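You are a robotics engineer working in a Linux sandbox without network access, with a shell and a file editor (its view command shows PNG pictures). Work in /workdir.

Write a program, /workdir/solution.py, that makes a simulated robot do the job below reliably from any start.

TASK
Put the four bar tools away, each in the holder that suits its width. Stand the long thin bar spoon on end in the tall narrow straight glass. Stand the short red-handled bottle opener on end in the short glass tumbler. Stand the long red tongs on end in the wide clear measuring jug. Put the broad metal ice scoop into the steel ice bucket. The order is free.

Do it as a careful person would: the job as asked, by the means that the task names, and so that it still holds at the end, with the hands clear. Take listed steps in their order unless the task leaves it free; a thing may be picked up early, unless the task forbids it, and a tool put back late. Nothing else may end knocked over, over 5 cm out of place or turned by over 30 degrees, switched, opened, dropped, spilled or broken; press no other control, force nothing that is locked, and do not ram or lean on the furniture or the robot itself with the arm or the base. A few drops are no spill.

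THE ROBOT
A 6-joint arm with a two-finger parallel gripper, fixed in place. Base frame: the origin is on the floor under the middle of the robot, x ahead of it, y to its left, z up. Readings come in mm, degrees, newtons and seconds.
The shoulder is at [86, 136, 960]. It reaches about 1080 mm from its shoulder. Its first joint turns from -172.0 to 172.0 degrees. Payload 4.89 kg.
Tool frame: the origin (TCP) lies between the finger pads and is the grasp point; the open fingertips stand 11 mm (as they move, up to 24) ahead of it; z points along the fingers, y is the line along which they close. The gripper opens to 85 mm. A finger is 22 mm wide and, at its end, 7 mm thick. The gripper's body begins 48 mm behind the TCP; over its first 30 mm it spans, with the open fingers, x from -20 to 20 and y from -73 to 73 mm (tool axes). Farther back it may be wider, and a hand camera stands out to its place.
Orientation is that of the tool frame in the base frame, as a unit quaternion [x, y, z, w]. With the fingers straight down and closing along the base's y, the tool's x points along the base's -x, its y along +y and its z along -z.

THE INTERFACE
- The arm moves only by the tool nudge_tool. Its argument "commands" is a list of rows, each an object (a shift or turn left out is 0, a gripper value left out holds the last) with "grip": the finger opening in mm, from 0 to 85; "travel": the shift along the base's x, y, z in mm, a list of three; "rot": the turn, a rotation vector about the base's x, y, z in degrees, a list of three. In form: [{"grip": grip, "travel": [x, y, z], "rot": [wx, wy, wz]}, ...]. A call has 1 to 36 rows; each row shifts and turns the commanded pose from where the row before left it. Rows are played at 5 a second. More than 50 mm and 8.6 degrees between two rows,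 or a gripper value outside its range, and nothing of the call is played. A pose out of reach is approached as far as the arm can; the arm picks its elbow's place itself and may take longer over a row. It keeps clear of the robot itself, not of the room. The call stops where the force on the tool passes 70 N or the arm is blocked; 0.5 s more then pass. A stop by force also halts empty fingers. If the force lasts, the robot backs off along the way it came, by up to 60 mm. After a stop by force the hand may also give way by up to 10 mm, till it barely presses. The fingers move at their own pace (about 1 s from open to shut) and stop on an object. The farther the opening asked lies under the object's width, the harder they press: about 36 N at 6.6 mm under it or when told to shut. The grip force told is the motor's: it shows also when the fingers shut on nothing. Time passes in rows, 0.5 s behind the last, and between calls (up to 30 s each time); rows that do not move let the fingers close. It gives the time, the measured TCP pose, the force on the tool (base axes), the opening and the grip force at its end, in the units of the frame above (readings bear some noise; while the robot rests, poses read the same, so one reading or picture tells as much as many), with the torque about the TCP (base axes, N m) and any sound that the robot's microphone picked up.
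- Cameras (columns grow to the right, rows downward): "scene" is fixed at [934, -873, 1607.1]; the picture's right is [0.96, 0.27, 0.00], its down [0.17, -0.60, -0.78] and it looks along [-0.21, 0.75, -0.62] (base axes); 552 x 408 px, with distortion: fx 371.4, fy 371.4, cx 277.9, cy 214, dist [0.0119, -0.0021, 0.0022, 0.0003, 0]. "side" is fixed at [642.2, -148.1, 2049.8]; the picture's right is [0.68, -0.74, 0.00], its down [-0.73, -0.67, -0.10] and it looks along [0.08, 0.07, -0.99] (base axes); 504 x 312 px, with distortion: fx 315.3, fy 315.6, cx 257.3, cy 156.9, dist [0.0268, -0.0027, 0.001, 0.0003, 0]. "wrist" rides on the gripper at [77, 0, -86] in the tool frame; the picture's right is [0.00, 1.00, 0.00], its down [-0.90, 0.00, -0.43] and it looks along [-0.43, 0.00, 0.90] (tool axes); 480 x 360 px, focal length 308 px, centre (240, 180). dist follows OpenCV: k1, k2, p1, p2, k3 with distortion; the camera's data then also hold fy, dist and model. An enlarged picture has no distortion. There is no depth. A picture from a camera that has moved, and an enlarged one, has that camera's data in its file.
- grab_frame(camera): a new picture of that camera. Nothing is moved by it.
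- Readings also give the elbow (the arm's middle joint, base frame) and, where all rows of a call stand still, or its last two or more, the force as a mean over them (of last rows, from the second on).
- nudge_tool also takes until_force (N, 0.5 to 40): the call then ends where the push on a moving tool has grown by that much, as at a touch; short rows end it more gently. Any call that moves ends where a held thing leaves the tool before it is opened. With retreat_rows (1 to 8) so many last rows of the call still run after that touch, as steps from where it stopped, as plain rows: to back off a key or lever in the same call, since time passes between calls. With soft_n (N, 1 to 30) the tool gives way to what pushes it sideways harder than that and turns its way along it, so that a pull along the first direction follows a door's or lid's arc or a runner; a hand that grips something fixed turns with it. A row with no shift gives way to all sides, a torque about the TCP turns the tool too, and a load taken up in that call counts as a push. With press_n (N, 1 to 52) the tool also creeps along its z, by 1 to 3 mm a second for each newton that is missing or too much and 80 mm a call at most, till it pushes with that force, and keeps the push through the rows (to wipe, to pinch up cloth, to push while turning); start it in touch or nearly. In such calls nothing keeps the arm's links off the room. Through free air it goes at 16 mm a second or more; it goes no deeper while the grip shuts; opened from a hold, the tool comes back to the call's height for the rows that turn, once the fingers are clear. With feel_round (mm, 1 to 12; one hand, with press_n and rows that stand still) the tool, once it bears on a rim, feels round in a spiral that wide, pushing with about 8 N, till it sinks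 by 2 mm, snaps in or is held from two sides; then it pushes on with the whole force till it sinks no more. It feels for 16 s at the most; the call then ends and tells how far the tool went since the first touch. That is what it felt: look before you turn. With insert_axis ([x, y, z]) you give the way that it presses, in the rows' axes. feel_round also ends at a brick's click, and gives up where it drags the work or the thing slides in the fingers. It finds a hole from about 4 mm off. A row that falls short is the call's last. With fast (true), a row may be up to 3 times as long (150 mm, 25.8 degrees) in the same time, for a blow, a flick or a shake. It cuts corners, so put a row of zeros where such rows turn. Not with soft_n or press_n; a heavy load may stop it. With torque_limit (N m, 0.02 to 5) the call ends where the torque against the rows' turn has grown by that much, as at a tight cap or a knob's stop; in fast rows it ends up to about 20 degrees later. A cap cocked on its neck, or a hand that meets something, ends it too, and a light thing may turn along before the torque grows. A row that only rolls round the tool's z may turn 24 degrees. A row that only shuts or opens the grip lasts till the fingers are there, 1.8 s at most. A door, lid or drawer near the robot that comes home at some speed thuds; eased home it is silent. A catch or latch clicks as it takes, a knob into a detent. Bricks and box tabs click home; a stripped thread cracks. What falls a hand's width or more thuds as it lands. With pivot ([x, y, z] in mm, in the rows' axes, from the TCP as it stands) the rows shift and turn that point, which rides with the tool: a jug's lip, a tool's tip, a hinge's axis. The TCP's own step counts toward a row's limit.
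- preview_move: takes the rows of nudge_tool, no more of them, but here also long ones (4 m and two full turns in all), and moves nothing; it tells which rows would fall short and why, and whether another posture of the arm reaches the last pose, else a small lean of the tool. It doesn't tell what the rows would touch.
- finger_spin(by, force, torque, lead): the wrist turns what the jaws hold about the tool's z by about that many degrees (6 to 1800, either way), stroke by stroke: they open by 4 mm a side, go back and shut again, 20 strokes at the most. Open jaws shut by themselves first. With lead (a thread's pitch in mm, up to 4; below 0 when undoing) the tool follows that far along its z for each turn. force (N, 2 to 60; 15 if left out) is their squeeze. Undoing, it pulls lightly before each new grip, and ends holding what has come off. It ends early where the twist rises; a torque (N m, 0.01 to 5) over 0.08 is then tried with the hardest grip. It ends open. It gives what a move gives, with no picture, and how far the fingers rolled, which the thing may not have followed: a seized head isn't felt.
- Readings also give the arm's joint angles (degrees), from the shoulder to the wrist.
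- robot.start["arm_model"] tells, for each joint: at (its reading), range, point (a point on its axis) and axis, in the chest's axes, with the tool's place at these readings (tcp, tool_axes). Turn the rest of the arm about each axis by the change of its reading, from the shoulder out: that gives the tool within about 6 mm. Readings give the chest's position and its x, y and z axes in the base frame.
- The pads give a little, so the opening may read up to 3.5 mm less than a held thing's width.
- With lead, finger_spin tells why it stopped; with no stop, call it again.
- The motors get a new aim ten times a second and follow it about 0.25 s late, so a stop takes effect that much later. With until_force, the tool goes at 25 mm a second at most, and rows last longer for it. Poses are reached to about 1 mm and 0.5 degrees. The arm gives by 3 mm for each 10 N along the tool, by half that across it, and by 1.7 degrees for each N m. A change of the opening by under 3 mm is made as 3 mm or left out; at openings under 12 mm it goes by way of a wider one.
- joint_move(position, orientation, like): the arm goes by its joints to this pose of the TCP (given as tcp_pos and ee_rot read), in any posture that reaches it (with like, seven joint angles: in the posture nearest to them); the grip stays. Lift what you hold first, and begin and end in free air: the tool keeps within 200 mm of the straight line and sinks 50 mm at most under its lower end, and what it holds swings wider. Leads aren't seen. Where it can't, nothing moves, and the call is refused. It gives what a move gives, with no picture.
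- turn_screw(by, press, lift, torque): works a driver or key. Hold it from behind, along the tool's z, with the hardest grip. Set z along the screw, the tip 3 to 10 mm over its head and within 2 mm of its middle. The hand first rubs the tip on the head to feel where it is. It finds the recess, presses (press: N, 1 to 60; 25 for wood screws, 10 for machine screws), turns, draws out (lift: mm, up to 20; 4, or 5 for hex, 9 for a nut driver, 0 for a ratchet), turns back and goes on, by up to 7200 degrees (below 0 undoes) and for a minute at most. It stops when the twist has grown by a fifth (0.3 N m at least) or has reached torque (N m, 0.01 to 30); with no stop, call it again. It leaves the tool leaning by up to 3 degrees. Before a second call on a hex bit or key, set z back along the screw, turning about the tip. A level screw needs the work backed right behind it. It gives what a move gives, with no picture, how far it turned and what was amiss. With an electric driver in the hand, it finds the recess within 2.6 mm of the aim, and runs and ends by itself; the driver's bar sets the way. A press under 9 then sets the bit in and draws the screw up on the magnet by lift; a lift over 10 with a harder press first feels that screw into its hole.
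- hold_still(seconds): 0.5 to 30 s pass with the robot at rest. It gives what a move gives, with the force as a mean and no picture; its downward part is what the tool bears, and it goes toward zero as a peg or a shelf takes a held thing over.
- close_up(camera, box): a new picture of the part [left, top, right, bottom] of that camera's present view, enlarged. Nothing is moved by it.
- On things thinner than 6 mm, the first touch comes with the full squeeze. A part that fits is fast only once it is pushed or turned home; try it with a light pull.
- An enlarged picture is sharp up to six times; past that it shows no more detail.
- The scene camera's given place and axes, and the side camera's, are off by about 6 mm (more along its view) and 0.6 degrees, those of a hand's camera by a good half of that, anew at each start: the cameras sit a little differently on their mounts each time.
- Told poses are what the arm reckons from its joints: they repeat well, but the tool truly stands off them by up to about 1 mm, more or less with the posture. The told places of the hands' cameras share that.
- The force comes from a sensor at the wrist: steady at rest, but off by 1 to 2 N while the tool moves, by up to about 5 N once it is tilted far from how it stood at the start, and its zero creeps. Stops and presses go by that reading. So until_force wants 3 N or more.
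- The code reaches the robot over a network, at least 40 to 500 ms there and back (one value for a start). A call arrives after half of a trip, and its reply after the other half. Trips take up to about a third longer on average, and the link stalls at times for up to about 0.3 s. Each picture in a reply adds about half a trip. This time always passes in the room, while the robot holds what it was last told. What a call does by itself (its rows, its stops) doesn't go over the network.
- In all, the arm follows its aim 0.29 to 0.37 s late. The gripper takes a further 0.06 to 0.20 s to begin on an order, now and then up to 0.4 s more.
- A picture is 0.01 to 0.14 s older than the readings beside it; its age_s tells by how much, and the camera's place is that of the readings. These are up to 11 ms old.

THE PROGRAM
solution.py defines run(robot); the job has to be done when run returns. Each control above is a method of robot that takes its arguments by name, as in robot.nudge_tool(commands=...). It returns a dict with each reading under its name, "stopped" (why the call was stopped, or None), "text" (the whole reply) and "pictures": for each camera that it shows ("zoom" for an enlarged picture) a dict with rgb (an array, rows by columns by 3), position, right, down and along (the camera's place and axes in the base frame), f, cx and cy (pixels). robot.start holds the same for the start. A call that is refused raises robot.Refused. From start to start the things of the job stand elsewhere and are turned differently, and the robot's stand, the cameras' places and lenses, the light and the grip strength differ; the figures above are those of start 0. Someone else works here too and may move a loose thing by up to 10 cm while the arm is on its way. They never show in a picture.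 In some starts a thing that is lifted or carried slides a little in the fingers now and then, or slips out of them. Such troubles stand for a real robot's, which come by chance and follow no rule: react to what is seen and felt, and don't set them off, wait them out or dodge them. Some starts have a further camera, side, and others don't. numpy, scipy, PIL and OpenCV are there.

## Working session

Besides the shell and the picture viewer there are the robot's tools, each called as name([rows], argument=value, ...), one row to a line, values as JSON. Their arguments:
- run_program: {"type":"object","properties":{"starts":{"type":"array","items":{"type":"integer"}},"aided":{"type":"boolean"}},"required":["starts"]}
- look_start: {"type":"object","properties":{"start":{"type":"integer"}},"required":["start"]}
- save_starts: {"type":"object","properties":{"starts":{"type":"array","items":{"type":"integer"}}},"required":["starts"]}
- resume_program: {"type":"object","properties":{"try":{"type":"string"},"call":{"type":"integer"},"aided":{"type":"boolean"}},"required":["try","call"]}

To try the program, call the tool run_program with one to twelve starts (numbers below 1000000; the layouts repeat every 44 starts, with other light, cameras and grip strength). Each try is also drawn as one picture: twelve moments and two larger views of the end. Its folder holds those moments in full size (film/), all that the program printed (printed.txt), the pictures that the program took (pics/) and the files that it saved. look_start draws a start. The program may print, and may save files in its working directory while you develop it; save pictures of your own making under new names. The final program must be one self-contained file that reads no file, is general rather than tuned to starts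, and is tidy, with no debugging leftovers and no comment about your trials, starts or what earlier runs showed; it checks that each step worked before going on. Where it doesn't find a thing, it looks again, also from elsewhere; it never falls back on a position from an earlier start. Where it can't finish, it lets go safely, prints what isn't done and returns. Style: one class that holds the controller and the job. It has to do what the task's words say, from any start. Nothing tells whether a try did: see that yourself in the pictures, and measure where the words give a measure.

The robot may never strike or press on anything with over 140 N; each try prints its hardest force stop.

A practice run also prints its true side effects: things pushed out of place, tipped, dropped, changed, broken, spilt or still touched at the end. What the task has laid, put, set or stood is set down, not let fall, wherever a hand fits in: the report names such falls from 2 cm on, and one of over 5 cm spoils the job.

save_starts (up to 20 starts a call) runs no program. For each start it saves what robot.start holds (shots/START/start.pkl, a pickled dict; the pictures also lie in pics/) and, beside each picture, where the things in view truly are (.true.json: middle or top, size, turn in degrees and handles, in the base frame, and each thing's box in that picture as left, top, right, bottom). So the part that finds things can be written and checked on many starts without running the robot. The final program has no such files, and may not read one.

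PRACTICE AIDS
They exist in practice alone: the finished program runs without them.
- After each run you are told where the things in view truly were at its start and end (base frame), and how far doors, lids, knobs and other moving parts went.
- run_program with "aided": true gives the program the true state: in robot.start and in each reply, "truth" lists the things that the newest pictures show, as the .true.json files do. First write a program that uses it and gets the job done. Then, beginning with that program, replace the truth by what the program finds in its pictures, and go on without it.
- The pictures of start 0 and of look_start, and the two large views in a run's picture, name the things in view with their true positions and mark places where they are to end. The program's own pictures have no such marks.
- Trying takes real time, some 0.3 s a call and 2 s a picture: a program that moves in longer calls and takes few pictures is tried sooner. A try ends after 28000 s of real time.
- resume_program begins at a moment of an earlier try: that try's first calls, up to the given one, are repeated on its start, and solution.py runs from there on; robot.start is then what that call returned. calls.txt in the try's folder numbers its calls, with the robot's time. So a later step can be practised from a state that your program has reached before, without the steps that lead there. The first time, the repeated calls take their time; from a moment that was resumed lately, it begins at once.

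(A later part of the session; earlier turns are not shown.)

```bash
cd /workdir/dev; cat p0_head.py
```

```text
"""Puts four bar tools away, each on end in its own holder.

Lengths are in mm and angles in radians unless a name says otherwise. Poses are 4 x 4 matrices in the base frame.
A tool's own frame has its origin at the tip that goes down, x along the tool and z up as it lies.
"""
import copy
from dataclasses import dataclass

import cv2
import numpy as np
from scipy.spatial.transform import Rotation

COUNTER = 850.0     # height of the counter's top
APPROACH = 100.0    # how far from a grasp the hand stops for a look
LIFT = 45.0         # how far a tool is lifted before it is carried
HOVER = 30.0        # how far over the rim a tool's tip stops for a look
RETREAT = 105.0     # how far the hand draws back from a tool that it has stood
AREA = (290.0, -900.0), (1130.0, 580.0)     # corners of the part of the counter that is searched
UP = np.array([0.0, 0.0, 1.0])
FINGERS_DOWN = np.diag([-1.0, 1.0, -1.0])
# Rows of places from which the hand camera surveys the counter: reach, height, outward tilt and bearings in degrees.
SURVEY = ((470, 1340, -14, (35, 5, -25, -55)), (560, 1350, 6, (-60, -36, -12, 12, 36)),
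          (700, 1350, 26, (26, 8, -10, -28, -46)))


@dataclass(frozen=True)
class Holder:
    name: str
    radius: float       # of the rim's middle
    height: float
    floor: float        # height of the inner floor
    wall: float         # half the thickness of the rim
    girth: float        # outer radius just under the rim
    lean: float         # degrees from upright at which its tool is let go
    overhang: float     # how far that tool may come to lean out over the rim
    sure: float         # the match from which it counts as seen


@dataclass(frozen=True)
class Tool:
    name: str
    holder: Holder
    length: float
    axis: float         # height of its axis as it lies
    body: tuple         # (distance from the tip, radius) pairs that enclose it
    grips: tuple        # distances from the tip at which it may be taken, the best first
    slants: tuple       # slants of the hand towards the tip in degrees, the best first
    opening: float      # finger opening that passes it freely
    held: tuple         # least and greatest finger opening while it is held
    rise: float         # slope at which the hand draws back from it
    sure: float         # the match from which it counts as seen lying


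GLASS = Holder("tall glass", 31.0, 150.0, 12.0, 2.0, 32.0, 6.0, 55.0, 0.22)
TUMBLER = Holder("tumbler", 39.0, 92.0, 12.0, 2.0, 40.0, 11.0, 15.0, 0.22)
JUG = Holder("measuring jug", 59.5, 145.0, 7.0, 2.0, 60.0, 12.0, 15.0, 0.22)
BUCKET = Holder("ice bucket", 90.5, 190.0, 7.0, 5.0, 103.0, 14.0, 0.0, 0.16)
HOLDERS = (GLASS, TUMBLER, JUG, BUCKET)
JUG_HANDLE_AND_SPOUT = np.array([(72, 0, 129, 13), (92, 0, 120, 14), (96, 0, 95, 13), (95, 0, 70, 13),
                                 (94, 0, 45, 13), (-60, 0, 136, 14)], float)

OPENER = Tool("bottle opener", TUMBLER, 140.0, 11.0, ((14, 19), (30, 19), (50, 9), (110, 12), (132, 10)),
              (114.0, 90.0), (30, 20, 40, 10, 0, -20), 44.0, (15.0, 27.0), 0.9, 0.40)
SCOOP = Tool("ice scoop", BUCKET, 219.0, 27.0, ((22, 30), (40, 38), (108, 38), (145, 10), (210, 12)),
             (195.0, 183.0), (35, 42, 28, 20, 0, -20), 48.0, (15.0, 27.0), 1.2, 0.30)
TONGS = Tool("tongs", JUG, 288.0, 15.0, ((10, 15), (60, 14), (240, 12), (276, 15)),
             (168.0, 190.0, 215.0, 140.0), (20, 10, 30, 0, 40, -20), 70.0, (7.0, 27.0), 0.3, 0.36)
SPOON = Tool("bar spoon", GLASS, 290.0, 3.0, ((10, 11), (30, 12), (45, 4), (270, 4), (283, 8)),
             (225.0, 240.0, 205.0, 170.0, 130.0, 90.0), (0,), 30.0, (1.5, 8.0), 0.3, 0.30)
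TOOLS = (OPENER, SCOOP, TONGS, SPOON)


def rigid(rotation, position):
    """Poses from rotation matrices and positions, which broadcast against each other."""
    rotation, position = np.asarray(rotation, float), np.asarray(position, float)
    pose = np.zeros(np.broadcast_shapes(rotation.shape[:-2], position.shape[:-1]) + (4, 4))
    pose[..., :3, :3], pose[..., :3, 3], pose[..., 3, 3] = rotation, position, 1.0
    return pose


def turn(axis, angle):
    """Rotation matrices about the x, y or z axis (0, 1 or 2)."""
    angle = np.asarray(angle, float)
    i, j = (axis + 1) % 3, (axis + 2) % 3
    matrix = np.zeros(angle.shape + (3, 3))
    matrix[..., axis, axis] = 1.0
    matrix[..., i, i] = matrix[..., j, j] = np.cos(angle)
    matrix[..., j, i], matrix[..., i, j] = np.sin(angle), -np.sin(angle)
    return matrix


def shifted(pose, shift):
    return rigid(pose[..., :3, :3], pose[..., :3, 3] + shift)


def carried(pose, points):
    """Points given in the frames of the poses, in the base frame: (..., points, 3)."""
    return points @ np.swapaxes(pose[..., :3, :3], -1, -2) + pose[..., None, :3, 3]


def combinations(*values):
    return [a.ravel() for a in np.meshgrid(*values, indexing="ij")]


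def wrapped(angle):
    return (angle + np.pi) % (2 * np.pi) - np.pi


def fingertip_reach(opening):
    """How far the fingertips stand ahead of the TCP."""
    return np.sqrt(57.0 ** 2 - (opening / 2 - 6.5) ** 2) - 33.3


def hand_spheres(opening):
    """Spheres (x, y, z, radius) in the TCP's frame that enclose the hand; the first four are the fingers."""
    half, tip = opening / 2, fingertip_reach(opening)
    pairs = [(0, half + 4, tip - 9, 12), (0, half + 7, tip - 30, 14), (0, half * 0.7 + 24, tip - 52, 18),
             (0, 54, -74, 19), (0, 18, -70, 26)]
    singles = [(0, 0, -122, 42), (0, 0, -160, 42), (0, 0, -200, 44), (0, 0, -255, 52),
               (81, 0, -101, 21), (54, 0, -114, 13), (-41, 0, -103, 24)]
    return np.array([(x, side * y, z, r) for x, y, z, r in pairs for side in (1, -1)] + singles, float)


def tool_spheres(tool, spread=False):
    """Spheres along a tool, in its own frame; spread is for tongs that have sprung open."""
    along, radius = np.array(tool.body, float).T
    u = np.linspace(along[0], along[-1], int(tool.length / 20))
    r = np.interp(u, along, radius)
    if spread and tool is TONGS:
        y = np.interp(u, (0, 264), (34, 4))
        return np.r_[np.c_[u, y, 0 * u, r], np.c_[u, -y, 0 * u, r]]
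    return np.c_[u, 0 * u, 0 * u, r]


def rim_spheres(holder):
    angle = np.linspace(0, 2 * np.pi, 60)
    return np.stack(np.broadcast_arrays(holder.radius * np.cos(angle), holder.radius * np.sin(angle),
                                        holder.height - holder.wall, 3 * holder.wall), 1)


def placed_spheres(pose, spheres):
    centres = carried(pose, spheres[:, :3])
    return np.concatenate([centres, np.broadcast_to(spheres[:, 3:], centres.shape[:-1] + (1,))], -1)


def own_middle(thing):
    return np.array([thing.length / 2, 0, 0] if thing in TOOLS else [0, 0, thing.height / 2])


def posed(thing, place):
    """Poses from places; a place is the x, y and z of a thing's middle, its heading, its pitch and its roll."""
    rotation = turn(2, place[..., 3]) @ turn(1, place[..., 4]) @ turn(0, place[..., 5])
    return rigid(rotation, place[..., :3] - rotation @ own_middle(thing))


def place_of(thing, pose):
    return np.r_[middle(thing, pose), Rotation.from_matrix(pose[:3, :3]).as_euler("ZYX")]


def resting(thing, x, y, heading):
    """Places of a tool that lies, or a holder that stands, on the counter."""
    height = COUNTER + (thing.axis if thing in TOOLS else thing.height / 2)
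    return np.stack(np.broadcast_arrays(x, y, height, heading, 0.0, 0.0), -1)


def levelled(tool, pose):
    """A lying tool's pose without its roll."""
    return posed(tool, place_of(tool, pose) * (1, 1, 1, 1, 1, 0))


def middle(thing, pose):
    return pose[..., :3, :3] @ own_middle(thing) + pose[..., :3, 3]


def apart(thing, pose, other):
    """How far the ends of a tool, or the axis of a holder, lie apart in two poses."""
    ends = np.array([[0.0, 0, 0], [thing.length if thing in TOOLS else 0, 0, 0]])
    return np.linalg.norm(carried(pose, ends) - carried(other, ends), axis=-1).max(-1)


def gripped(in_hand):
    """A tool's pose in the TCP's frame once the closing fingers have centred it."""
    swing, _, roll = Rotation.from_matrix(in_hand[:3, :3]).as_euler("YZX")
    return rigid(turn(1, swing) @ turn(0, roll), in_hand[:3, 3] * (1, 0, 1))


def sphere_gap(some, others):
    """Least distance between two sets of spheres."""
    a, b = some[..., :3], others[..., :3]
    square = (a * a).sum(-1)[..., None] + (b * b).sum(-1)[..., None, :] - 2 * a @ np.swapaxes(b, -1, -2)
    return (np.sqrt(np.maximum(square, 0)) - some[..., 3:] - others[..., None, :, 3]).min((-1, -2))
```

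```bash
cd /workdir/dev; cat p1_see.py
```

```text
# An outline is a table with a row for each sample: its place (3), the way it runs (3), how far to the side it is
# seen, and its weights (3) for an edge, for red colour and for a thin part. A weight below zero: none belongs there.
EDGE, RED, THIN = np.eye(3)


def line(points, step, weights=EDGE, radii=None):
    """Samples along a line or, with radii, along both sides of a round body."""
    points = np.array(points, float)
    marks = np.r_[0, np.cumsum(np.linalg.norm(np.diff(points, axis=0), axis=1))]
    cuts = np.linspace(0, marks[-1], max(round(marks[-1] / step), 1) + 1)
    ends = np.stack([np.interp(cuts, marks, column) for column in points.T], 1)
    way = np.diff(ends, axis=0)
    way /= np.linalg.norm(way, axis=1, keepdims=True)
    radius = np.interp((cuts[1:] + cuts[:-1]) / 2, marks, np.broadcast_to(radii or 0.0, marks.shape))
    return np.concatenate([np.c_[(ends[1:] + ends[:-1]) / 2, way, side * radius, np.tile(weights, (len(way), 1))]
                           for side in ((1, -1) if radii else (1,))])


def stretch(start, end, step, weights):
    """Samples along a tool's axis."""
    return line([(start, 0, 0), (end, 0, 0)], step, weights)


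def rod(profile, step, weights=EDGE, axis=0):
    """Both sides of a round body along the x or z axis, from (distance, radius) pairs."""
    return line([at * np.eye(3)[axis] for at, _ in profile], step, weights, [radius for _, radius in profile])


def ring(radius, height, step, weights=EDGE, x=0.0, tube=None):
    angle = np.linspace(0, 2 * np.pi, 73)
    return line(np.c_[x + radius * np.cos(angle), radius * np.sin(angle), 0 * angle + height], step, weights, tube)


def mirrored(samples, axis=1):
    sign = np.ones(10)
    sign[[axis, axis + 3]] = -1
    return np.r_[samples, samples * sign]


def tongs_outline(spread):
    """The tongs with their tips that far to each side."""
    def arm(*points):
        return [(u, np.interp(u, (0, 250), (spread, 8)), z) for u, z in points]
    plate = np.r_[line(arm((0, 0), (3, 9), (18, 14.5), (36, 12), (52, 5)), 9), line(arm((54, 6), (99, 9)), 15),
                  line(arm((99, 10.5), (244, 10.5)), 18)]
    colours = np.r_[line(arm((6, 0), (46, 0)), 10, 2 * RED), line(arm((64, 0), (90, 0)), 13, -2 * RED),
                    line(arm((104, 0), (240, 0)), 17, 2 * RED)]
    return np.r_[mirrored(np.r_[mirrored(plate, 2), colours]), ring(7, 0, 9, x=280), stretch(260, 284, 8, 2 * RED)]


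OUTLINES = {
    SPOON: np.r_[mirrored(line([(0, 0, 2), (2, 5.5, 2), (8, 10.5, 2), (19, 12, 2), (30, 10, 2), (39, 3, 2)], 5)),
                 mirrored(line([(6, 4, 2), (14, 7, 2), (26, 7, 2), (35, 4, 2)], 5, 2 * THIN)),
                 stretch(40, 288, 7, 1.5 * THIN - 2 * RED), rod([(278, 4), (288, 4)], 5, THIN),
                 rod([(276, 6), (282, 7.5), (288, 6)], 4), line([(290, -4, 0), (290, 4, 0)], 4),
                 rod([(50, 12), (245, 12)], 18, -1.5 * THIN), rod([(254, 7.5), (269, 7.5)], 5, -3 * THIN),
                 stretch(-24, -6, 6, -2 * THIN), stretch(296, 314, 6, -2 * THIN)],
    OPENER: np.r_[mirrored(line([(2.7, 0, 0), (2.7, 10, 0), (5, 15.5, 0), (10, 17.5, 0), (29, 17.5, 0), (36, 13, 0),
                                 (41, 5, 0)], 6, 0.5 * EDGE + THIN - RED)),
                  rod([(50, 7.5), (109, 11.5), (131, 10.3), (137, 7)], 8), line([(140, -4, 0), (140, 4, 0)], 4),
                  stretch(54, 136, 8, 2 * RED), stretch(12, 28, 8, -3 * THIN), stretch(146, 158, 6, -2 * RED),
                  rod([(60, 20), (135, 22)], 18, -RED)],
    SCOOP: np.r_[mirrored(np.r_[line([(0, 0, -21), (1.5, 11, -20), (7, 21, -17), (14, 29, -11), (26, 35, -4)], 5),
                                line([(26, 35, -4), (40, 37, 1), (56, 37.5, 4), (129, 36, 5)], 10),
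                                line([(129, 36, 5), (129, 0, 5)], 4),
                                line([(129, 35, -2), (129, 27, -16), (129, 13, -25), (129, 0, -27)], 7, EDGE / 2)]),
                 rod([(134, 7), (147, 7), (200, 11), (212, 9.5)], 10), line([(219, -4, 0), (219, 4, 0)], 3),
                 line([(35, 0, 9), (129, 0, 9)], 12, EDGE / 2, 36.0), stretch(10, 215, 25, -3 * RED),
                 line([(134, 0, 3), (215, 0, 3)], 6, THIN + EDGE), rod([(145, 21), (215, 24)], 10, -0.5 * THIN)],
    TONGS: tongs_outline(35),
    GLASS: np.r_[ring(31, 150, 7), ring(30, 6, 14, 0.7 * EDGE), rod([(8, 30), (145, 31.5)], 17, axis=2)],
    TUMBLER: np.r_[ring(39, 92, 8), ring(36, 6, 16, 0.7 * EDGE), rod([(8, 36.5), (88, 40)], 13, axis=2)],
    JUG: np.r_[ring(60, 144.5, 13), ring(49.5, 2, 14), rod([(5, 52), (140, 60.5)], 11, axis=2)],
    BUCKET: np.r_[ring(91, 184.5, 18, tube=3.8), ring(80, 2, 25, 0.5 * EDGE), rod([(5, 80), (165, 87)], 16, axis=2)],
}
SHUT_TONGS = tongs_outline(2)
UPRIGHT_SPOON = np.r_[stretch(0, 290, 5, THIN + EDGE - RED), rod([(50, 10), (265, 10)], 10, -0.5 * (THIN + EDGE)),
                      stretch(-20, -4, 4, -THIN - EDGE), stretch(294, 310, 4, -THIN - EDGE)]
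JUG_HANDLE = line([(62, 0, 133), (92, 0, 124), (97, 0, 110), (94, 0, 36)], 8, radii=9.0)


class View:
    """A picture with its camera: where things fall in it, and how well it shows an outline."""

    def __init__(self, picture, correction=np.eye(4)):
        self.rgb = np.asarray(picture["rgb"], np.uint8)
        self.told = rigid(np.transpose([picture["right"], picture["down"], picture["along"]]), picture["position"])
        self.pose = self.told @ correction
        self.focal = picture["f"], picture.get("fy", picture["f"])
        self.centre = picture["cx"], picture["cy"]
        self.distortion = picture.get("dist")
        self.depth = np.full(self.rgb.shape[:2], 1e4, np.float32)
        self.maps = {}

    def pixels(self, x, y, z):
        """Column and row of points in the camera's frame, counted from the middle of the first pixel."""
        z = np.maximum(z, 1)
        x, y = np.clip(x / z, -2, 2), np.clip(y / z, -2, 2)
        if self.distortion is not None:
            k1, k2, p1, p2, _ = self.distortion
            square = x * x + y * y
            gain = 1 + square * (k1 + k2 * square) + 2 * (p1 * y + p2 * x)
            x, y = x * gain + p2 * square, y * gain + p1 * square
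        return self.centre[0] - 0.5 + self.focal[0] * x, self.centre[1] - 0.5 + self.focal[1] * y

    def project(self, points):
        """Column, row and depth of points in the base frame."""
        x, y, z = carried(np.linalg.inv(self.pose), points).T
        return *self.pixels(x, y, z), z

    def without(self, spheres, ahead=0.0):
        """The same view, but for what lies in or behind these spheres, or up to that far ahead of them."""
        cover = np.full_like(self.depth, 1e4)
        for u, v, z, radius in sorted(zip(*self.project(spheres[:, :3]), spheres[:, 3]), key=lambda disc: -disc[2]):
            if z > radius + 15:
                cv2.circle(cover, (round(u), round(v)), round(self.focal[0] * radius / z), float(z - radius - ahead), -1)
        view = copy.copy(self)
        view.depth = np.minimum(self.depth, cover)
        return view

    def box(self, spheres):
        """Left, top, right and bottom of the part of the picture that shows these spheres."""
        u, v, z = self.project(spheres[:, :3])
        margin, size = self.focal[0] * spheres[:, 3] / np.maximum(z, 100), np.array(self.depth.shape[::-1])
        first = np.clip([(u - margin).min(), (v - margin).min()], 0, size - 40)
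        return [int(edge) for edge in np.r_[first, np.clip([(u + margin).max(), (v + margin).max()], first + 40, size)]]

    def features(self, blur, scale):
        """Maps of how sharp edges run (as the doubled angle), of red colour and of thin parts, packed into bytes."""
        blur, window = (2 ** (round(2 * np.log2(size)) / 2) for size in (np.clip(blur * scale, 0.7, 11), 25 * scale))
        if (blur, window) not in self.maps:
            def smooth(image, share):
                return cv2.GaussianBlur(image, (0, 0), share * blur)
            light = np.log(self.rgb + np.float32(25))
            gx, gy = (cv2.Scharr(smooth(light, 0.55), cv2.CV_32F, *order, scale=1 / 32) for order in ((1, 0), (0, 1)))
            xx, yy, xy = (smooth(product.mean(-1), 0.8) for product in (gx * gx, gy * gy, gx * gy))
            energy = xx + yy
            energy = 2 * np.percentile(energy, 30) + (0.004 / blur) ** 2 + 0.5 * energy + 1.5 * smooth(energy, 3)
            rgb = cv2.GaussianBlur(self.rgb.astype(np.float32), (0, 0), 0.6)
            red = np.clip((rgb[..., 0] - rgb[..., 1:].max(-1)) / (rgb[..., 0] + 15) * 5 - 1.1, 0, 1)
            ground = cv2.medianBlur(self.rgb[..., 1], 2 * int(min(window, 100)) + 1)
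            thin = smooth(np.abs(light[..., 1] - np.log(ground + np.float32(25))), 0.8)
            maps = np.dstack([(yy - xx) / energy, -2 * xy / energy, np.minimum(1.3 * smooth(red, 0.7), 1),
                              thin / (0.07 + 0.6 * thin + 0.7 * smooth(thin, 3))])
            self.maps[blur, window] = np.uint8(np.clip(128.5 + 100 * maps, 0, 255))
        return self.maps[blur, window]

    def shows(self, outline, poses, blur):
        """For each pose and sample: how well it is borne out, and whether it is in sight. The blur is in mm."""
        local = (np.linalg.inv(self.pose) @ poses).astype(np.float32)
        samples = outline.T.astype(np.float32)
        x, y, z = np.swapaxes(local[:, :3, :3] @ samples[:3] + local[:, :3, 3:], 0, 1)
        a, b, c = np.swapaxes(local[:, :3, :3] @ samples[3:6], 0, 1)
        nx, ny, nz = b * z - c * y, c * x - a * z, a * y - b * x
        aside = samples[6] / np.sqrt(np.maximum(nx * nx + ny * ny + nz * nz - samples[6] ** 2, 1))
        x, y, z = x + aside * nx, y + aside * ny, z + aside * nz
        u, v = self.pixels(x, y, z)
        seen = (z > 20) & (z < cv2.remap(self.depth, u, v, cv2.INTER_NEAREST))
        if not seen.any():
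            return 0 * u, seen
        found = cv2.remap(self.features(blur, self.focal[0] / z[seen].mean()), u, v, cv2.INTER_LINEAR)
        found = (found - np.float32(128)) / 100
        du, dv = a * z - c * x, b * z - c * y
        edge = (found[..., 0] * (du * du - dv * dv) + found[..., 1] * 2 * du * dv) / (du * du + dv * dv + 1)
        return (samples[7] * edge + samples[8] * found[..., 2] + samples[9] * found[..., 3]) * seen, seen


def tally(outline, views, poses, blur):
    """For each pose and sample, summed over the views: how well it is borne out, and how often it is in sight."""
    total, count = np.zeros((2, len(poses), len(outline)), np.float32)
    centres = carried(poses, outline[:, :3].mean(0, keepdims=True))[:, 0]
    size = np.linalg.norm(outline[:, :3].std(0)) * 1.5 + 10
    for view in views:
        u, v, z = view.project(centres)
        rows, columns = view.depth.shape
        beside = np.maximum(np.abs(u - columns / 2) - columns / 2, np.abs(v - rows / 2) - rows / 2)
        near = np.flatnonzero((z > 0) & (beside * z < size * view.focal[0]))
        for some in np.array_split(near, 1 + len(near) * len(outline) // 100000) if len(near) else ():
            value, seen = view.shows(outline, poses[some], blur)
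            total[some] += value
            count[some] += seen
    return total, count


def match(outline, views, poses, blur):
    """How well the views together show an outline at each of the poses: about 0 for nothing, 0.4 for a clear sight."""
    weights = np.maximum(outline[:, 7:], 0).sum(1)
    total, count = tally(outline, views, poses, blur)
    return total.sum(1) / ((count + 0.4) @ weights)


def climb(rate, starts, steps, rounds=10, brood=24):
    """Improves each start (a row of numbers) by random steps that shrink; returns the rows, best first, and their rates."""
    random = np.random.default_rng(0)
    best = np.array(starts, float)
    for share in np.geomspace(1, 0.12, rounds):
        moves = random.normal(size=(len(best), brood, len(steps))) * steps * share
        moves[:, 0] = 0
        tries = best[:, None] + moves
        rates = rate(tries.reshape(-1, len(steps))).reshape(len(best), brood)
        best, rates = tries[np.arange(len(best)), rates.argmax(1)], rates.max(1)
    order = np.argsort(-rates)
    return best[order], rates[order]


def peaks(rates, count):
    """Rows and columns of the highest separate peaks of a map."""
    rows, columns = np.nonzero(rates == cv2.dilate(rates, np.ones((7, 7))))
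    best = np.argsort(-rates[rows, columns])[:count]
    return rows[best], columns[best]


def likely_stands(holder, views, low, high):
    """Places (see posed) between two corners of the counter where a holder may well stand."""
    x, y = np.meshgrid(np.arange(low[0], high[0], 7), np.arange(low[1], high[1], 7))
    places = resting(holder, x, y, 0)
    rates = match(OUTLINES[holder][::2], views, posed(holder, places).reshape(-1, 4, 4), 4.5)
    return places[peaks(rates.reshape(x.shape), 6)]


def likely_lies(tool, views, low, high, lift=0.0):
    """Places between two corners of the counter where a tool may well lie; its outline is slid over a plan view."""
    cell = 3.0
    half = int(tool.length / 2 / cell) + 10
    x, y = np.meshgrid(*(np.arange(a - half * cell, b + half * cell, cell) for a, b in zip(low, high)))
    probes = np.array([(0, 0, 0, np.cos(angle), np.sin(angle), 0, 0, *weights) for angle, weights in zip(
        np.radians((0, 90, 45, 135, 0, 0)), (EDGE, EDGE, EDGE, EDGE, RED, THIN))])
    points = np.c_[x.ravel(), y.ravel(), np.full(x.size, COUNTER + tool.axis + lift)]
    total, count = tally(probes, views, rigid(np.eye(3), points), 4.0)
    seen = (total / (count + 0.4)).reshape(x.shape + (6,))
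    plan = np.dstack([(seen[..., 0:4:2] - seen[..., 1:4:2]) / 2, seen[..., 4:]])
    outline = OUTLINES[tool]
    spots = outline[:, :3] + outline[:, 6:7] * np.cross(outline[:, 3:6], -UP) - own_middle(tool)
    rates, headings = np.float32(-np.inf), np.float32(0)
    for heading in np.linspace(0, 2 * np.pi, int(tool.length / 3), endpoint=False, dtype=np.float32):
        columns, rows, _ = np.rint(spots @ turn(2, heading).T / cell + half).astype(int).T
        doubled = 2 * (np.arctan2(outline[:, 4], outline[:, 3]) + heading)
        weights = np.c_[outline[:, 7] * np.cos(doubled), outline[:, 7] * np.sin(doubled), outline[:, 8:]]
        stencil = np.zeros((2 * half + 1, 2 * half + 1, 4), np.float32)
        np.add.at(stencil, (rows, columns), weights)
        rate = cv2.matchTemplate(plan, stencil, cv2.TM_CCORR)
        rates, headings = np.maximum(rate, rates), np.where(rate > rates, heading, headings)
    best = peaks(rates, 6)
    x, y = x[half:, half:][best], y[half:, half:][best]
    return np.concatenate([resting(tool, x, y, headings[best] + flip) for flip in (0, np.pi)]) + [0, 0, lift, 0, 0, 0]


def fit(outline, views, poses_of, starts, steps, keep=10, doubt=None):
    """Fits an outline whose poses follow from rows of numbers; returns the best pose and how well that is shown.

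    The steps are those for each number that move the outline by about a millimetre; doubt weighs against unlikely rows.
    """
    def rate(numbers, blur):
        return match(outline, views, poses_of(numbers), blur) - (doubt(numbers) if doubt else 0)

    left, best = starts[np.argsort(-rate(starts, 4.0))], []
    while len(left) and len(best) < keep:
        best.append(left[0])
        left = left[(np.abs(left - left[0]) > 12 * np.array(steps)).any(1)]
    for blur in (4.0, 1.6):
        best, rates = climb(lambda tries: rate(tries, blur), best, np.multiply(steps, blur), 3 * np.count_nonzero(steps))
        best = best[:4]
    return poses_of(best[0]), rates[0]


def settle(thing, views, places, doubt=None):
    """Fits a thing that rests on the counter, from some likely places."""
    steps = (1, 1, 0, 0, 0, 0) if thing in HOLDERS else (1, 1, 0, 1.5 / thing.length, 0, 0.03 * (thing is SCOOP))
    return fit(OUTLINES[thing], views, lambda tries: posed(thing, tries), np.atleast_2d(places), steps, doubt=doubt)


def find(thing, views, low, high):
    """Fits a thing that rests between two corners of the counter."""
    return settle(thing, views, (likely_stands if thing in HOLDERS else likely_lies)(thing, views, low, high))


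def find_again(thing, views, pose, error):
    """Fits a thing where it was last seen, to within about that many mm, or some way off if that is clearly better."""
    place = place_of(thing, pose)
    near = settle(thing, views, place + np.c_[np.transpose(combinations(*[(-1.3 * error, 0, 1.3 * error)] * 2)), np.zeros((9, 4))],
                  lambda tries: 0.02 * (apart(thing, posed(thing, tries), pose) / error) ** 2)
    others = (likely_stands if thing in HOLDERS else likely_lies)(thing, views, place[:2] - 125, place[:2] + 125)
    if thing in HOLDERS:
        others[:, 3] = place[3]
    far = settle(thing, views, others[np.cos(others[:, 3] - place[3]) > 0])
    return far if far[1] > max(near[1], 0.12) + 0.08 else near


def find_tumbled(tool, views, low, high):
    """Fits a tool that may lie rolled over, or propped on something, between two corners of the counter."""
    def sunk(tries):
        lower_end = tries[:, 2] - COUNTER - np.abs(np.sin(tries[:, 4])) * tool.length / 2
        return 0.02 * (np.maximum(1 - lower_end, 0) + np.maximum(lower_end - 42, 0))

    places = np.concatenate([likely_lies(tool, views, low, high, lift) for lift in (0, 15, 30)])
    pitch, roll = combinations((-0.24, -0.16, -0.08, 0, 0.08, 0.16, 0.24), np.radians(np.arange(0, 360, 30)))
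    places = (places[:, None] + np.c_[np.zeros((len(roll), 4)), pitch, roll]).reshape(-1, 6)
    steps = (1, 1, 1.5, 1.5 / tool.length, 2 / tool.length, 0.04)
    return fit(OUTLINES[tool], views, lambda tries: posed(tool, tries), places, steps, 24, sunk)


def find_leaning(tool, views, foot):
    """Fits a tool that leans in its holder, which stands at that point."""
    holder = tool.holder

    def leaning(numbers):
        toward, roll, back, aside, lean, rise = np.moveaxis(numbers, -1, 0)
        inner = 0.85 * holder.radius
        tip = np.stack([-back.clip(-inner, inner), aside.clip(-inner, inner), holder.floor + rise.clip(-5, 30)], -1)
        return rigid(turn(2, toward), foot) @ rigid(turn(1, lean.clip(0, 0.9) - np.pi / 2) @ turn(0, roll), tip)

    toward, roll, back = combinations(np.radians(np.arange(0, 360, 5)), np.radians(np.arange(0, 360, 45)),
                                      holder.radius * np.linspace(-0.4, 0.8, 7))
    lean = np.arctan((back + holder.radius - 6) / (holder.height - holder.floor))
    starts = np.c_[toward, roll, back, 0 * back, lean, 0 * back + 3]
    return fit(UPRIGHT_SPOON if tool is SPOON else OUTLINES[tool], views, leaning, starts, (0.015, 0.04, 1, 1, 1 / tool.length, 1))


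def find_held(tool, views, hand, in_hand):
    """Fits a tool that may have slid or swung between the fingers of a hand at that pose."""
    axis = in_hand[:3, 0]
    pivot = in_hand[:3, 3] - axis * (axis @ in_hand[:3, 3])

    def slid(numbers):
        swing, along, across = np.moveaxis(numbers, -1, 0)
        shift = along[..., None] * axis + across.clip(-15, 15)[..., None] * np.cross(axis, (0, 1, 0))
        return hand @ rigid(turn(1, swing), pivot + shift) @ shifted(in_hand, -pivot)

    outline = SHUT_TONGS if tool is TONGS and abs(in_hand[1, 1]) > 0.7 else UPRIGHT_SPOON if tool is SPOON else OUTLINES[tool]
    starts = np.transpose(combinations(np.radians(np.arange(-75, 76, 1.5)), np.arange(-24, 25, 6), (-5, 0, 5)))
    return fit(outline, views, slid, starts, (1 / tool.length, 1, 1),
               doubt=lambda tries: 0.08 * np.tanh(np.abs(tries) @ (2.0, 0.02, 0.04)) + 0.12 * np.abs(tries[:, 0]))


def turned_to_handle(views, jug):
    """The jug's pose with its x axis towards the handle."""
    poses = jug @ rigid(turn(2, np.radians(np.arange(0, 360, 3))), np.zeros(3))
    return poses[match(JUG_HANDLE, views, poses, 2.5).argmax()]


def fit_camera(views, where, error, moving):
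    """Corrects the views of one camera, whose pose is off by about that many mm, so that they fit the things.

    A camera that moves sees each thing from several places; only its views' agreement counts then.
    """
    sights = {thing: [view for view in views if view.shows(OUTLINES[thing], pose[None], 4.0)[1].mean() > 0.5]
              for thing, pose in where.items()}
    spread = np.repeat([error, np.radians(error / 10)], 3)

    def correction(numbers):
        return rigid(Rotation.from_rotvec(numbers[..., 3:]).as_matrix(), numbers[..., :3])

    def rate(tries, blur):
        total = -0.01 * ((tries / spread) ** 2).sum(1)
        undo = np.linalg.inv(correction(tries))
        for thing, seen_in in sights.items():
            poses = [view.pose @ undo @ np.linalg.inv(view.told) @ where[thing] for view in seen_in]
            if moving and poses:
                centre = middle(thing, where[thing])
                drifts = [(middle(thing, pose) - centre, view.pose[:3, 3] - centre) for view, pose in zip(seen_in, poses)]
                drift = np.mean([shift - np.outer(shift[:, 2] / ray[2], ray) for shift, ray in drifts], 0)
                poses = [shifted(pose, -drift) for pose in poses]
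            total = total + sum(view.shows(OUTLINES[thing], pose, blur)[0].mean(1) for view, pose in zip(seen_in, poses))
        return total

    now = np.linalg.inv(views[0].told) @ views[0].pose
    best = np.tile(np.r_[now[:3, 3], Rotation.from_matrix(now[:3, :3]).as_rotvec()], (1 if moving else 5, 1))
    best, _ = climb(lambda tries: rate(tries, 4.0), best, spread * (1 if moving else 1.5), 12, 40)
    best, _ = climb(lambda tries: rate(tries, 1.6), best[:1], spread / 2, 25, 60)
    for view in views:
        view.pose = view.told @ correction(best[0])
    return correction(best[0])
```

```bash
cd /workdir/dev; cat p2_plan.py p3_move.py
```

```text
class Setback(Exception):
    """A step did not work out; the job looks again and retries."""


class BarTidier:
    """The controller and the job."""

    def __init__(self, robot):
        self.robot = robot
        self.reading = robot.start
        self.where = {}         # the pose of each holder and tool, as last seen
        self.stood = set()      # the tools that are in their holders
        self.held = None        # the tool between the fingers
        self.in_hand = None     # its pose in the TCP's frame
        self.taken_from = None  # the pose in which it lay
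        self.opening = 85.0
        self.corrections = {}   # for each camera, from its told pose to its true one
        self.random = np.random.default_rng(0)
        self.read_arm_model(robot.start)

    # ---------------------------------------------------------------- the arm

    def read_arm_model(self, start):
        model = start["arm_model"]
        points = np.array(model["point"]) + start["chest position"]
        across = np.array(model["axis"][1])
        flat = points - np.outer(points @ across, across)
        tcp = np.array(model["tcp"]) + start["chest position"]
        self.base = points[0]
        self.upper_arm = np.linalg.norm(flat[3] - flat[1])
        self.forearm = np.linalg.norm(flat[4] - flat[3])
        self.wrist_link = np.linalg.norm((points[6] - points[5]) @ np.array(model["axis"][5]))
        self.hand_length = (tcp - points[5]) @ np.array(model["axis"][6])
        self.offsets = (points - self.base) @ across
        self.limits = np.radians(np.delete(model["range"], 2, 0))

    @staticmethod
    def pose_in(reading):
        return rigid(Rotation.from_quat(reading["ee_rot"]).as_matrix(), reading["tcp_pos"])

    @property
    def pose(self):
        return self.pose_in(self.reading)

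    def joints(self, pose):
        """Joint angles for TCP poses, and their margin to the joints' ends (below zero when out of reach)."""
        wrist = pose[..., :3, 3] - self.hand_length * pose[..., :3, 2] - self.base
        span = np.maximum(np.hypot(wrist[..., 0], wrist[..., 1]), self.offsets[5] + 1)
        pan = np.arctan2(wrist[..., 1], wrist[..., 0]) - np.arcsin(self.offsets[5] / span)
        m = turn(2, -pan) @ pose[..., :3, :3] @ FINGERS_DOWN
        pitch = np.arctan2(m[..., 0, 2], m[..., 2, 2])
        swing = np.arcsin(np.clip(m[..., 1, 2], -1, 1))
        roll = -np.arctan2(m[..., 1, 0], m[..., 1, 1])
        out = np.sqrt(span ** 2 - self.offsets[5] ** 2) - self.wrist_link * np.cos(pitch)
        high = wrist[..., 2] + self.wrist_link * np.sin(pitch)
        a, b = self.upper_arm, self.forearm
        elbow = np.arccos(np.clip((out ** 2 + high ** 2 - a * a - b * b) / (2 * a * b), -1, 1))
        lift = np.arctan2(out, high) - np.arctan2(b * np.sin(elbow), a + b * np.cos(elbow))
        q = np.stack([pan, lift, elbow, lift + elbow - pitch, swing + np.pi / 2, roll], -1)
        low = np.maximum(self.limits[:, 0], np.radians([-100, -60, 12, -60, 20, -172]))
        top = np.minimum(self.limits[:, 1], np.radians([100, 100, 150, 245, 160, 172]))
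        return q, np.minimum(q - low, top - q).min(-1)

    def arm_spheres(self, q):
        """Spheres that enclose the wrist (2), the forearm (6) and the upper arm (5)."""
        def point(out, side, high):
            return np.stack(np.broadcast_arrays(out, side, high), -1)
        lift, bend = q[..., 1], q[..., 1] + q[..., 2]
        elbow = self.upper_arm * point(np.sin(lift), 0.0, np.cos(lift))
        wrist = elbow + self.forearm * point(np.sin(bend), 0.0, np.cos(bend))
        parts = [(wrist + [0, self.offsets[5], 0], 62), (wrist + [0, self.offsets[5] / 2, 0], 48)]
        parts += [(wrist + s * (elbow - wrist) + [0, self.offsets[3] - 10 * (s == 0), 0], 48 + 14 * s)
                  for s in np.linspace(0, 1, 6)]
        parts += [(s * elbow + [0, self.offsets[1], 0], 62) for s in np.linspace(0, 1, 5)]
        centres = carried(rigid(turn(2, q[..., 0]), self.base), np.stack([p for p, _ in parts], -2))
        radii = np.broadcast_to(np.array([[r] for _, r in parts], float), centres.shape[:-1] + (1,))
        return np.concatenate([centres, radii], -1)

    # ---------------------------------------------------------------- clearance

    def holder_gap(self, spheres, holder):
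        """Least distance from spheres to a holder's wall, bail, handle and spout, and to a tool that stands in it."""
        where = self.where[holder]
        out = np.linalg.norm(spheres[..., :2] - where[:2, 3], axis=-1)
        above = spheres[..., 2] - COUNTER - holder.height
        wall = np.hypot(out - holder.radius, np.maximum(above, 0)) - holder.wall
        gap = np.minimum(wall, np.hypot(out - np.clip(out, holder.radius, holder.girth), np.maximum(above + 14, 0)))
        for tool in self.stood:
            if tool.holder is holder:
                top = holder.floor + tool.length - holder.height
                cone = holder.radius + holder.overhang * np.clip(above / top, 0, 1)
                gap = np.minimum(gap, np.maximum(out - cone, above - top))
        gap = (gap - spheres[..., 3]).min(-1)
        if holder is JUG:
            gap = np.minimum(gap, sphere_gap(spheres, placed_spheres(where, JUG_HANDLE_AND_SPOUT)))
        return gap

    def things_gap(self, spheres, but=()):
        """Least distance from spheres to the holders and the lying tools."""
        gaps = [np.full(spheres.shape[:-2], 500.0)]
        for thing, where in self.where.items():
            if thing not in but:
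                gaps.append(self.holder_gap(spheres, thing) if thing in HOLDERS
                            else sphere_gap(spheres, placed_spheres(where, tool_spheres(thing, True))) + 6)
        return np.min(gaps, 0)

    def back_line(self):
        """The bar's bottles and pumps stand right behind the holders: x of the backmost holder's axis."""
        return max([850.0] + [self.where[holder][0, 3] for holder in HOLDERS if holder in self.where])

    def clearance(self, pose, opening, load=None, working_on=None):
        """Room around the arm, the hand and its load (tool, pose in the TCP's frame); negative when out of reach.

        For the tool that is being worked on, the fingers may touch it and the counter, and it may enter its holder.
        """
        q, margin = self.joints(pose)
        arm, hand = self.arm_spheres(q), placed_spheres(pose, hand_spheres(opening))
        robot = np.concatenate([hand, arm[..., :8, :]], -2)
        cargo = placed_spheres(pose @ load[1], tool_spheres(load[0])) if load else hand[..., :0, :]
        moving = np.concatenate([robot, cargo], -2)
        aloft = robot[..., 4:, :] if working_on else moving
        gaps = [(aloft[..., 2] - aloft[..., 3]).min(-1) - COUNTER,
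                (arm[..., :8, 2] - arm[..., :8, 3]).min(-1) - COUNTER - 15,
                sphere_gap(np.concatenate([hand, cargo], -2), arm[..., 3:, :]) - 10,
                self.back_line() + 60 - (moving[..., 0] + moving[..., 3]).max(-1),
                self.things_gap(robot, [working_on])]
        if load:
            gaps.append(self.things_gap(cargo, [working_on, working_on.holder] if working_on else []))
        return np.minimum(np.min(gaps, 0), np.where(margin > 0, np.inf, 500 * margin - 10))

    def strain(self, poses, room, opening):
        """A cost for TCP poses that grows with little room, joints near their ends and a hand near the bottles."""
        hand = placed_spheres(poses, hand_spheres(opening))
        beyond = (hand[..., 0] + hand[..., 3]).max(-1) - self.back_line() + 30
        cost = 200 / np.clip(room, 1, 35) + 2 / np.clip(self.joints(poses)[1], 0.02, 0.3) + np.maximum(beyond, 0) / 2
        return np.where(room > 1, cost, np.inf)

    # ---------------------------------------------------------------- planning

    @staticmethod
    def grasps(tool):
        """Ways to take a tool: TCP poses in its frame with the fingertips on the counter, and a cost for each."""
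        grip, slant, flip = combinations(tool.grips, np.radians(tool.slants), (0, np.pi))
        height = fingertip_reach(20) * np.cos(slant) + 11 * np.abs(np.sin(slant)) - tool.axis
        position = np.c_[grip + 0.7 * height * np.tan(slant), 0 * grip, height]
        cost = np.abs(np.degrees(slant) - tool.slants[0]) * 0.2 + np.abs(grip - tool.grips[0]) * 0.15
        return rigid(turn(1, slant) @ FINGERS_DOWN @ turn(2, flip), position), cost

    @staticmethod
    def approach(grasp, distance):
        """The pose from which a grasp is entered, backed off upward and along the fingers."""
        return shifted(grasp, distance * (0.75 * UP - 0.3 * grasp[..., :3, 2]))

    @staticmethod
    def withdrawn(pose, tool, in_hand, distance):
        """The pose to which the hand draws back from a tool that it has stood: sideways off it, and upward."""
        away = in_hand[2, 0] * in_hand[:3, 0] - UP
        way = pose[..., :3, :3] @ away / np.linalg.norm(away) + tool.rise * UP
        return shifted(pose, distance * way / np.hypot(1, tool.rise))

    def stands(self, tool):
        """Poses of a tool that hovers over its holder and that leans in it, and a cost for each pair."""
        holder = tool.holder
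        share, toward, roll = combinations((0.5, 1.0, 1.6), np.radians(np.arange(0, 360, 30)),
                                           np.radians(np.arange(0, 360, 15)))
        lean = np.radians(holder.lean)
        rotation = turn(2, toward) @ turn(1, share * lean - np.pi / 2) @ turn(0, roll)
        set_back = (holder.height - holder.floor) * np.maximum(np.tan(share * lean) - np.tan(lean), 0)
        foot = self.where[holder][:3, 3]
        tip = foot + holder.floor * UP - set_back[:, None] * np.c_[np.cos(toward), np.sin(toward), 0 * toward]
        cost = 5 * np.abs(np.sin(roll)) + 2 * (1 + np.cos(toward)) + 6 * np.abs(share - 1)
        return rigid(rotation, foot + (holder.height + HOVER) * UP), rigid(rotation, tip), cost

    def plan_stand(self, tool, in_hand, like=None):
        """The best TCP poses for hovering and for letting go with the tool held like this, and their cost."""
        hovers, finals, cost = self.stands(tool)
        hovers, finals = hovers @ np.linalg.inv(in_hand), finals @ np.linalg.inv(in_hand)
        keep = np.minimum(self.joints(hovers)[1], self.joints(finals)[1]) > 0
        if not keep.any():
            return None, None, np.inf
        hovers, finals, cost = hovers[keep], finals[keep], cost[keep]
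        room = np.min([self.clearance(poses, tool.opening, (tool, in_hand), tool)
                       for poses in (hovers, (hovers + finals) / 2, shifted(finals, -3 * UP))]
                      + [self.clearance(self.withdrawn(finals, tool, in_hand, share * RETREAT), tool.opening, None, tool)
                         for share in (0.25, 0.6, 1)], 0)
        cost = cost + np.maximum(self.strain(hovers, room, tool.opening), self.strain(finals, room, tool.opening))
        sight = hovers[:, :3, 3] - self.robot.start["pictures"]["scene"]["position"]
        side_on = np.abs((hovers[:, :3, 1] * sight).sum(-1)) / np.linalg.norm(sight, axis=-1)
        cost = cost + 3 * hovers[:, 2, 2] + 3 + 25 * np.maximum(0.4 - side_on, 0)
        if like is not None:
            cost = cost + 20 * np.linalg.norm(hovers[:, :3, :3] - like[:3, :3], axis=(1, 2))
        best = cost.argmin()
        return hovers[best], finals[best], cost[best]

    def grasp_strain(self, tool, hands):
        """The strain of going into these TCP poses on the counter, and of rising from them."""
        way = [self.approach(hands, distance) for distance in (0, 40, APPROACH)] + [shifted(hands, LIFT * UP)]
        return self.strain(hands, self.clearance(np.array(way), tool.opening, None, tool).min(0), tool.opening)

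    def plan_grasp(self, tool, where):
        """The best TCP pose for taking a tool that lies there, and the cost of that and of then standing it."""
        grasps, cost = self.grasps(tool)
        hands = levelled(tool, where) @ grasps
        lowest = hands[:, 2, 3] + fingertip_reach(20) * hands[:, 2, 2] - 11 * np.abs(hands[:, 2, 0])
        hands = shifted(hands, np.outer(np.maximum(COUNTER - lowest, 0), UP))
        cost = cost + self.grasp_strain(tool, hands)
        best, least = None, np.inf
        for k in np.argsort(cost):
            if cost[k] + 18 < least:
                total = cost[k] + min(self.plan_stand(tool, np.linalg.inv(hands[k]) @ where)[2], 120)
                if total < least:
                    best, least = hands[k], total
        return best, least

    def plan_parking(self):
        """A TCP pose that lays the held tool on a free spot among the things, and the cost of going on from there."""
        tool = self.held
        spots = np.array([middle(thing, where)[:2] for thing, where in [*self.where.items(), (tool, self.taken_from)]])
        x, y = (self.random.dirichlet(np.r_[np.full(len(spots) - 1, 0.25), 1.5], 600) @ spots).T
        flat = posed(tool, resting(tool, x, y, self.random.uniform(-np.pi, np.pi, len(x))))
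        wheres = flat @ np.linalg.inv(levelled(tool, self.taken_from)) @ self.taken_from
        hands = wheres @ np.linalg.inv(self.in_hand)
        room = self.things_gap(placed_spheres(wheres, tool_spheres(tool, True)))
        cost = np.where(room > 20, self.grasp_strain(tool, hands) + 300 / np.clip(room, 20, 60), np.inf)
        onward = np.min([self.grasp_strain(tool, flat @ grasp) for grasp in self.grasps(tool)[0][:2]], 0)
        best = np.argsort(cost + np.minimum(onward, 100))[:4]
        onward = [self.plan_grasp(tool, wheres[k])[1] if np.isfinite(cost[k]) else np.inf for k in best]
        k = best[np.argmin(cost[best] + np.minimum(onward, 500))]
        return (hands[k] if np.isfinite(cost[k]) else None), min(onward)

    def plan_look(self, holder):
        """A TCP pose from which the hand camera looks into a holder: steeply where its wall hides what is in it."""
        mount = np.linalg.inv(self.pose_in(self.robot.start)) @ View(self.robot.start["pictures"]["wrist"]).told
        side, tilt, roll, distance = combinations(np.radians(np.arange(0, 360, 30)), np.radians((3, 12, 22, 35)),
                                                  np.radians(np.arange(0, 360, 30)), (320, 400))
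        rotation = turn(2, side) @ turn(1, tilt) @ turn(2, roll) @ FINGERS_DOWN
        target = self.where[holder][:3, 3] + 0.7 * holder.height * UP
        poses = rigid(rotation, target - distance[:, None] * rotation[:, :, 2]) @ np.linalg.inv(mount)
        cost = self.strain(poses, self.clearance(poses, self.opening) - 15, self.opening) + distance / 20
        cost += (60 if holder is BUCKET else -30) * tilt + 5 * np.abs(self.joints(poses)[0] - self.joints(self.pose)[0]).sum(1)
        if np.isinf(cost.min()):
            raise Setback(f"there is no room to look into the {holder.name}")
        return poses[cost.argmin()]

    def next_tool(self, tools):
        """The tool to put away next: the first one, unless another order is clearly easier."""
        def cost(tool):
            return min(self.plan_grasp(tool, self.where[tool])[1], 500)

        totals = []
        for tool in tools:
            own, lying = cost(tool), self.where.pop(tool)
            self.stood.add(tool)
            totals.append(own * (2 if own == 500 else 1) + sum(cost(t) for t in tools if t is not tool) + 6 * len(totals))
            self.stood.remove(tool)
            self.where[tool] = lying
        return tools[np.argmin(totals)]

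    def coordinates(self, pose):
        """A pose as position, tilt vector and heading; straight lines in these keep the last joint in its range."""
        z = pose[:3, 2]
        tilt = np.array([z[1], -z[0], 0.0]) / np.sinc(np.arccos(np.clip(-z[2], -1, 1)) / np.pi)
        level = Rotation.from_rotvec(-tilt).as_matrix() @ pose[:3, :3] @ FINGERS_DOWN
        q = self.joints(pose)[0]
        heading = q[0] - q[5] + wrapped(np.arctan2(level[1, 0], level[0, 0]) - q[0] + q[5])
        return np.r_[pose[:3, 3], tilt[:2], heading]

    @staticmethod
    def poses_at(c):
        tilts = np.concatenate([c[..., 3:5], 0 * c[..., 5:]], -1).reshape(-1, 3)
        tilt = Rotation.from_rotvec(tilts).as_matrix().reshape(c.shape[:-1] + (3, 3))
        return rigid(tilt @ turn(2, c[..., 5]) @ FINGERS_DOWN, c[..., :3])

    def drop_risk(self, poses):
        """How badly a slip would end for the held tool at these TCP poses: high up, or near the counter's edges."""
        centre = middle(self.held, poses @ self.in_hand)
        spots = np.array([where[:2, 3] for where in self.where.values()])
        outside = np.maximum(520 - centre[..., 0], 0) + np.maximum(centre[..., 1] - spots[:, 1].max() + 60, 0)
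        level = 1 - np.abs((poses @ self.in_hand)[..., 2, 0])
        return (centre[..., 2] - COUNTER) / 200 * (1 + 2 * level) + outside / 50

    def route(self, goal):
        """Poses along a clear way to the goal, a row apart; the way is a curve bent by a random search."""
        start, end = self.coordinates(self.pose), self.coordinates(goal)
        load = (self.held, self.in_hand) if self.held else None
        ends = self.clearance(np.array([self.pose, goal]), self.opening, load) - 3

        def curves(bends, count):
            s = np.linspace(0, 1, count)[:, None]
            weights = np.c_[4 * s * (1 - s) ** 3, 6 * s ** 2 * (1 - s) ** 2, 4 * s ** 3 * (1 - s)]
            c = start + s * (end - start) + weights @ bends
            d = np.diff(c, axis=-2, prepend=c[..., :1, :])
            return c, np.maximum(np.linalg.norm(d[..., :3], axis=-1) / 40, np.linalg.norm(d[..., 3:], axis=-1) / 0.125)

        def rate(bends, count):
            c, steps = curves(bends, count)
            done, poses = np.cumsum(steps, -1), self.poses_at(c)
            wanted = np.minimum(ends[0] + 5 * done, ends[1] + 5 * (done[..., -1:] - done))
            room = self.clearance(poses, self.opening, load)
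            whirl = np.abs(np.diff(self.joints(poses)[0], axis=-2)).max(-1) / (steps[..., 1:] + 0.01)
            fault = np.maximum(np.minimum(wanted, 12) - room, 0).mean(-1) + np.maximum(whirl.max(-1) - 0.3, 0)
            cost = done[..., -1] + 2 * np.maximum(np.minimum(wanted, 45) - room, 0).max(-1).clip(0, 60)
            return cost + ((self.drop_risk(poses) * steps).sum(-1) if load else 0) + 100 * fault + 50 * (fault > 0), fault

        size = min(curves(np.zeros((3, 6)), 2)[1].sum() / 10, 1.0)
        for rise in (100, 250, 400):
            mean = np.tile([-0.2 * rise, 0, rise, 0, 0, 0], (3, 1)) * size
            spread = np.tile([rise, rise, rise, 0.4, 0.4, 0.3 * abs(end - start)[5] + 0.1], (3, 1)) * size
            best = np.array([0 * mean, mean])
            for _ in range(6):
                bends = np.concatenate([best, mean + spread * self.random.normal(size=(50, 3, 6))])
                best = bends[np.argsort(rate(bends, 30)[0])[:8]]
                mean, spread = best.mean(0), 0.4 * spread + 0.6 * best.std(0)
            cost, fault = rate(best, 100)
            if fault[cost.argmin()] < 0.03:
                c, steps = curves(best[cost.argmin()], 200)
                done = np.cumsum(steps)
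                pace = np.ones(int(done[-1]) + 3)
                pace[[0, 1, -2, -1]] = 0.35, 0.7, 0.7, 0.35
                marks = np.cumsum(pace) / pace.sum() * done[-1]
                return self.poses_at(np.stack([np.interp(marks, done, column) for column in c.T], 1))
        raise Setback("no clear way for the arm")


    # ---------------------------------------------------------------- moving

    def nudge(self, rows, **options):
        """Plays rows; returns why they stopped early, or None. A tool that leaves the fingers is a setback."""
        self.reading = self.robot.nudge_tool(commands=rows, **options)
        if self.held and self.reading["grip_width"] < self.held.held[0]:
            tool, self.held = self.held, None
            raise Setback(f"the {tool.name} slipped out of the fingers")
        return self.reading["stopped"]

    def follow(self, poses, **options):
        """Goes through poses that lie a row apart; returns why the arm stopped early, or None."""
        for first in range(0, len(poses), 36):
            way = np.concatenate([[self.pose], poses[first:first + 36]])
            turns = Rotation.from_matrix(way[1:, :3, :3] @ np.swapaxes(way[:-1, :3, :3], 1, 2))
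            rows = [{"travel": shift.tolist(), "rot": rot.tolist()}
                    for shift, rot in zip(np.diff(way[:, :3, 3], axis=0), turns.as_rotvec(degrees=True))]
            stopped = self.nudge(rows, **options)
            if stopped:
                return stopped
        return None

    def slide(self, goal, step=25.0, **options):
        """Goes straight to a nearby pose."""
        start, end = self.coordinates(self.pose), self.coordinates(goal)
        count = int(max(np.linalg.norm((end - start)[:3]) / step, np.linalg.norm((end - start)[3:]) / 0.1)) + 1
        return self.follow(self.poses_at(np.linspace(start, end, count + 1)[1:]), **options)

    def travel(self, goal):
        stopped = self.follow(self.route(goal))
        if stopped or np.linalg.norm(self.pose[:3, 3] - goal[:3, 3]) > 6:
            raise Setback(f"the arm did not arrive ({stopped})")

    def set_opening(self, opening):
        self.nudge([{"grip": float(opening)}, {}, {}])
        self.opening = opening
```

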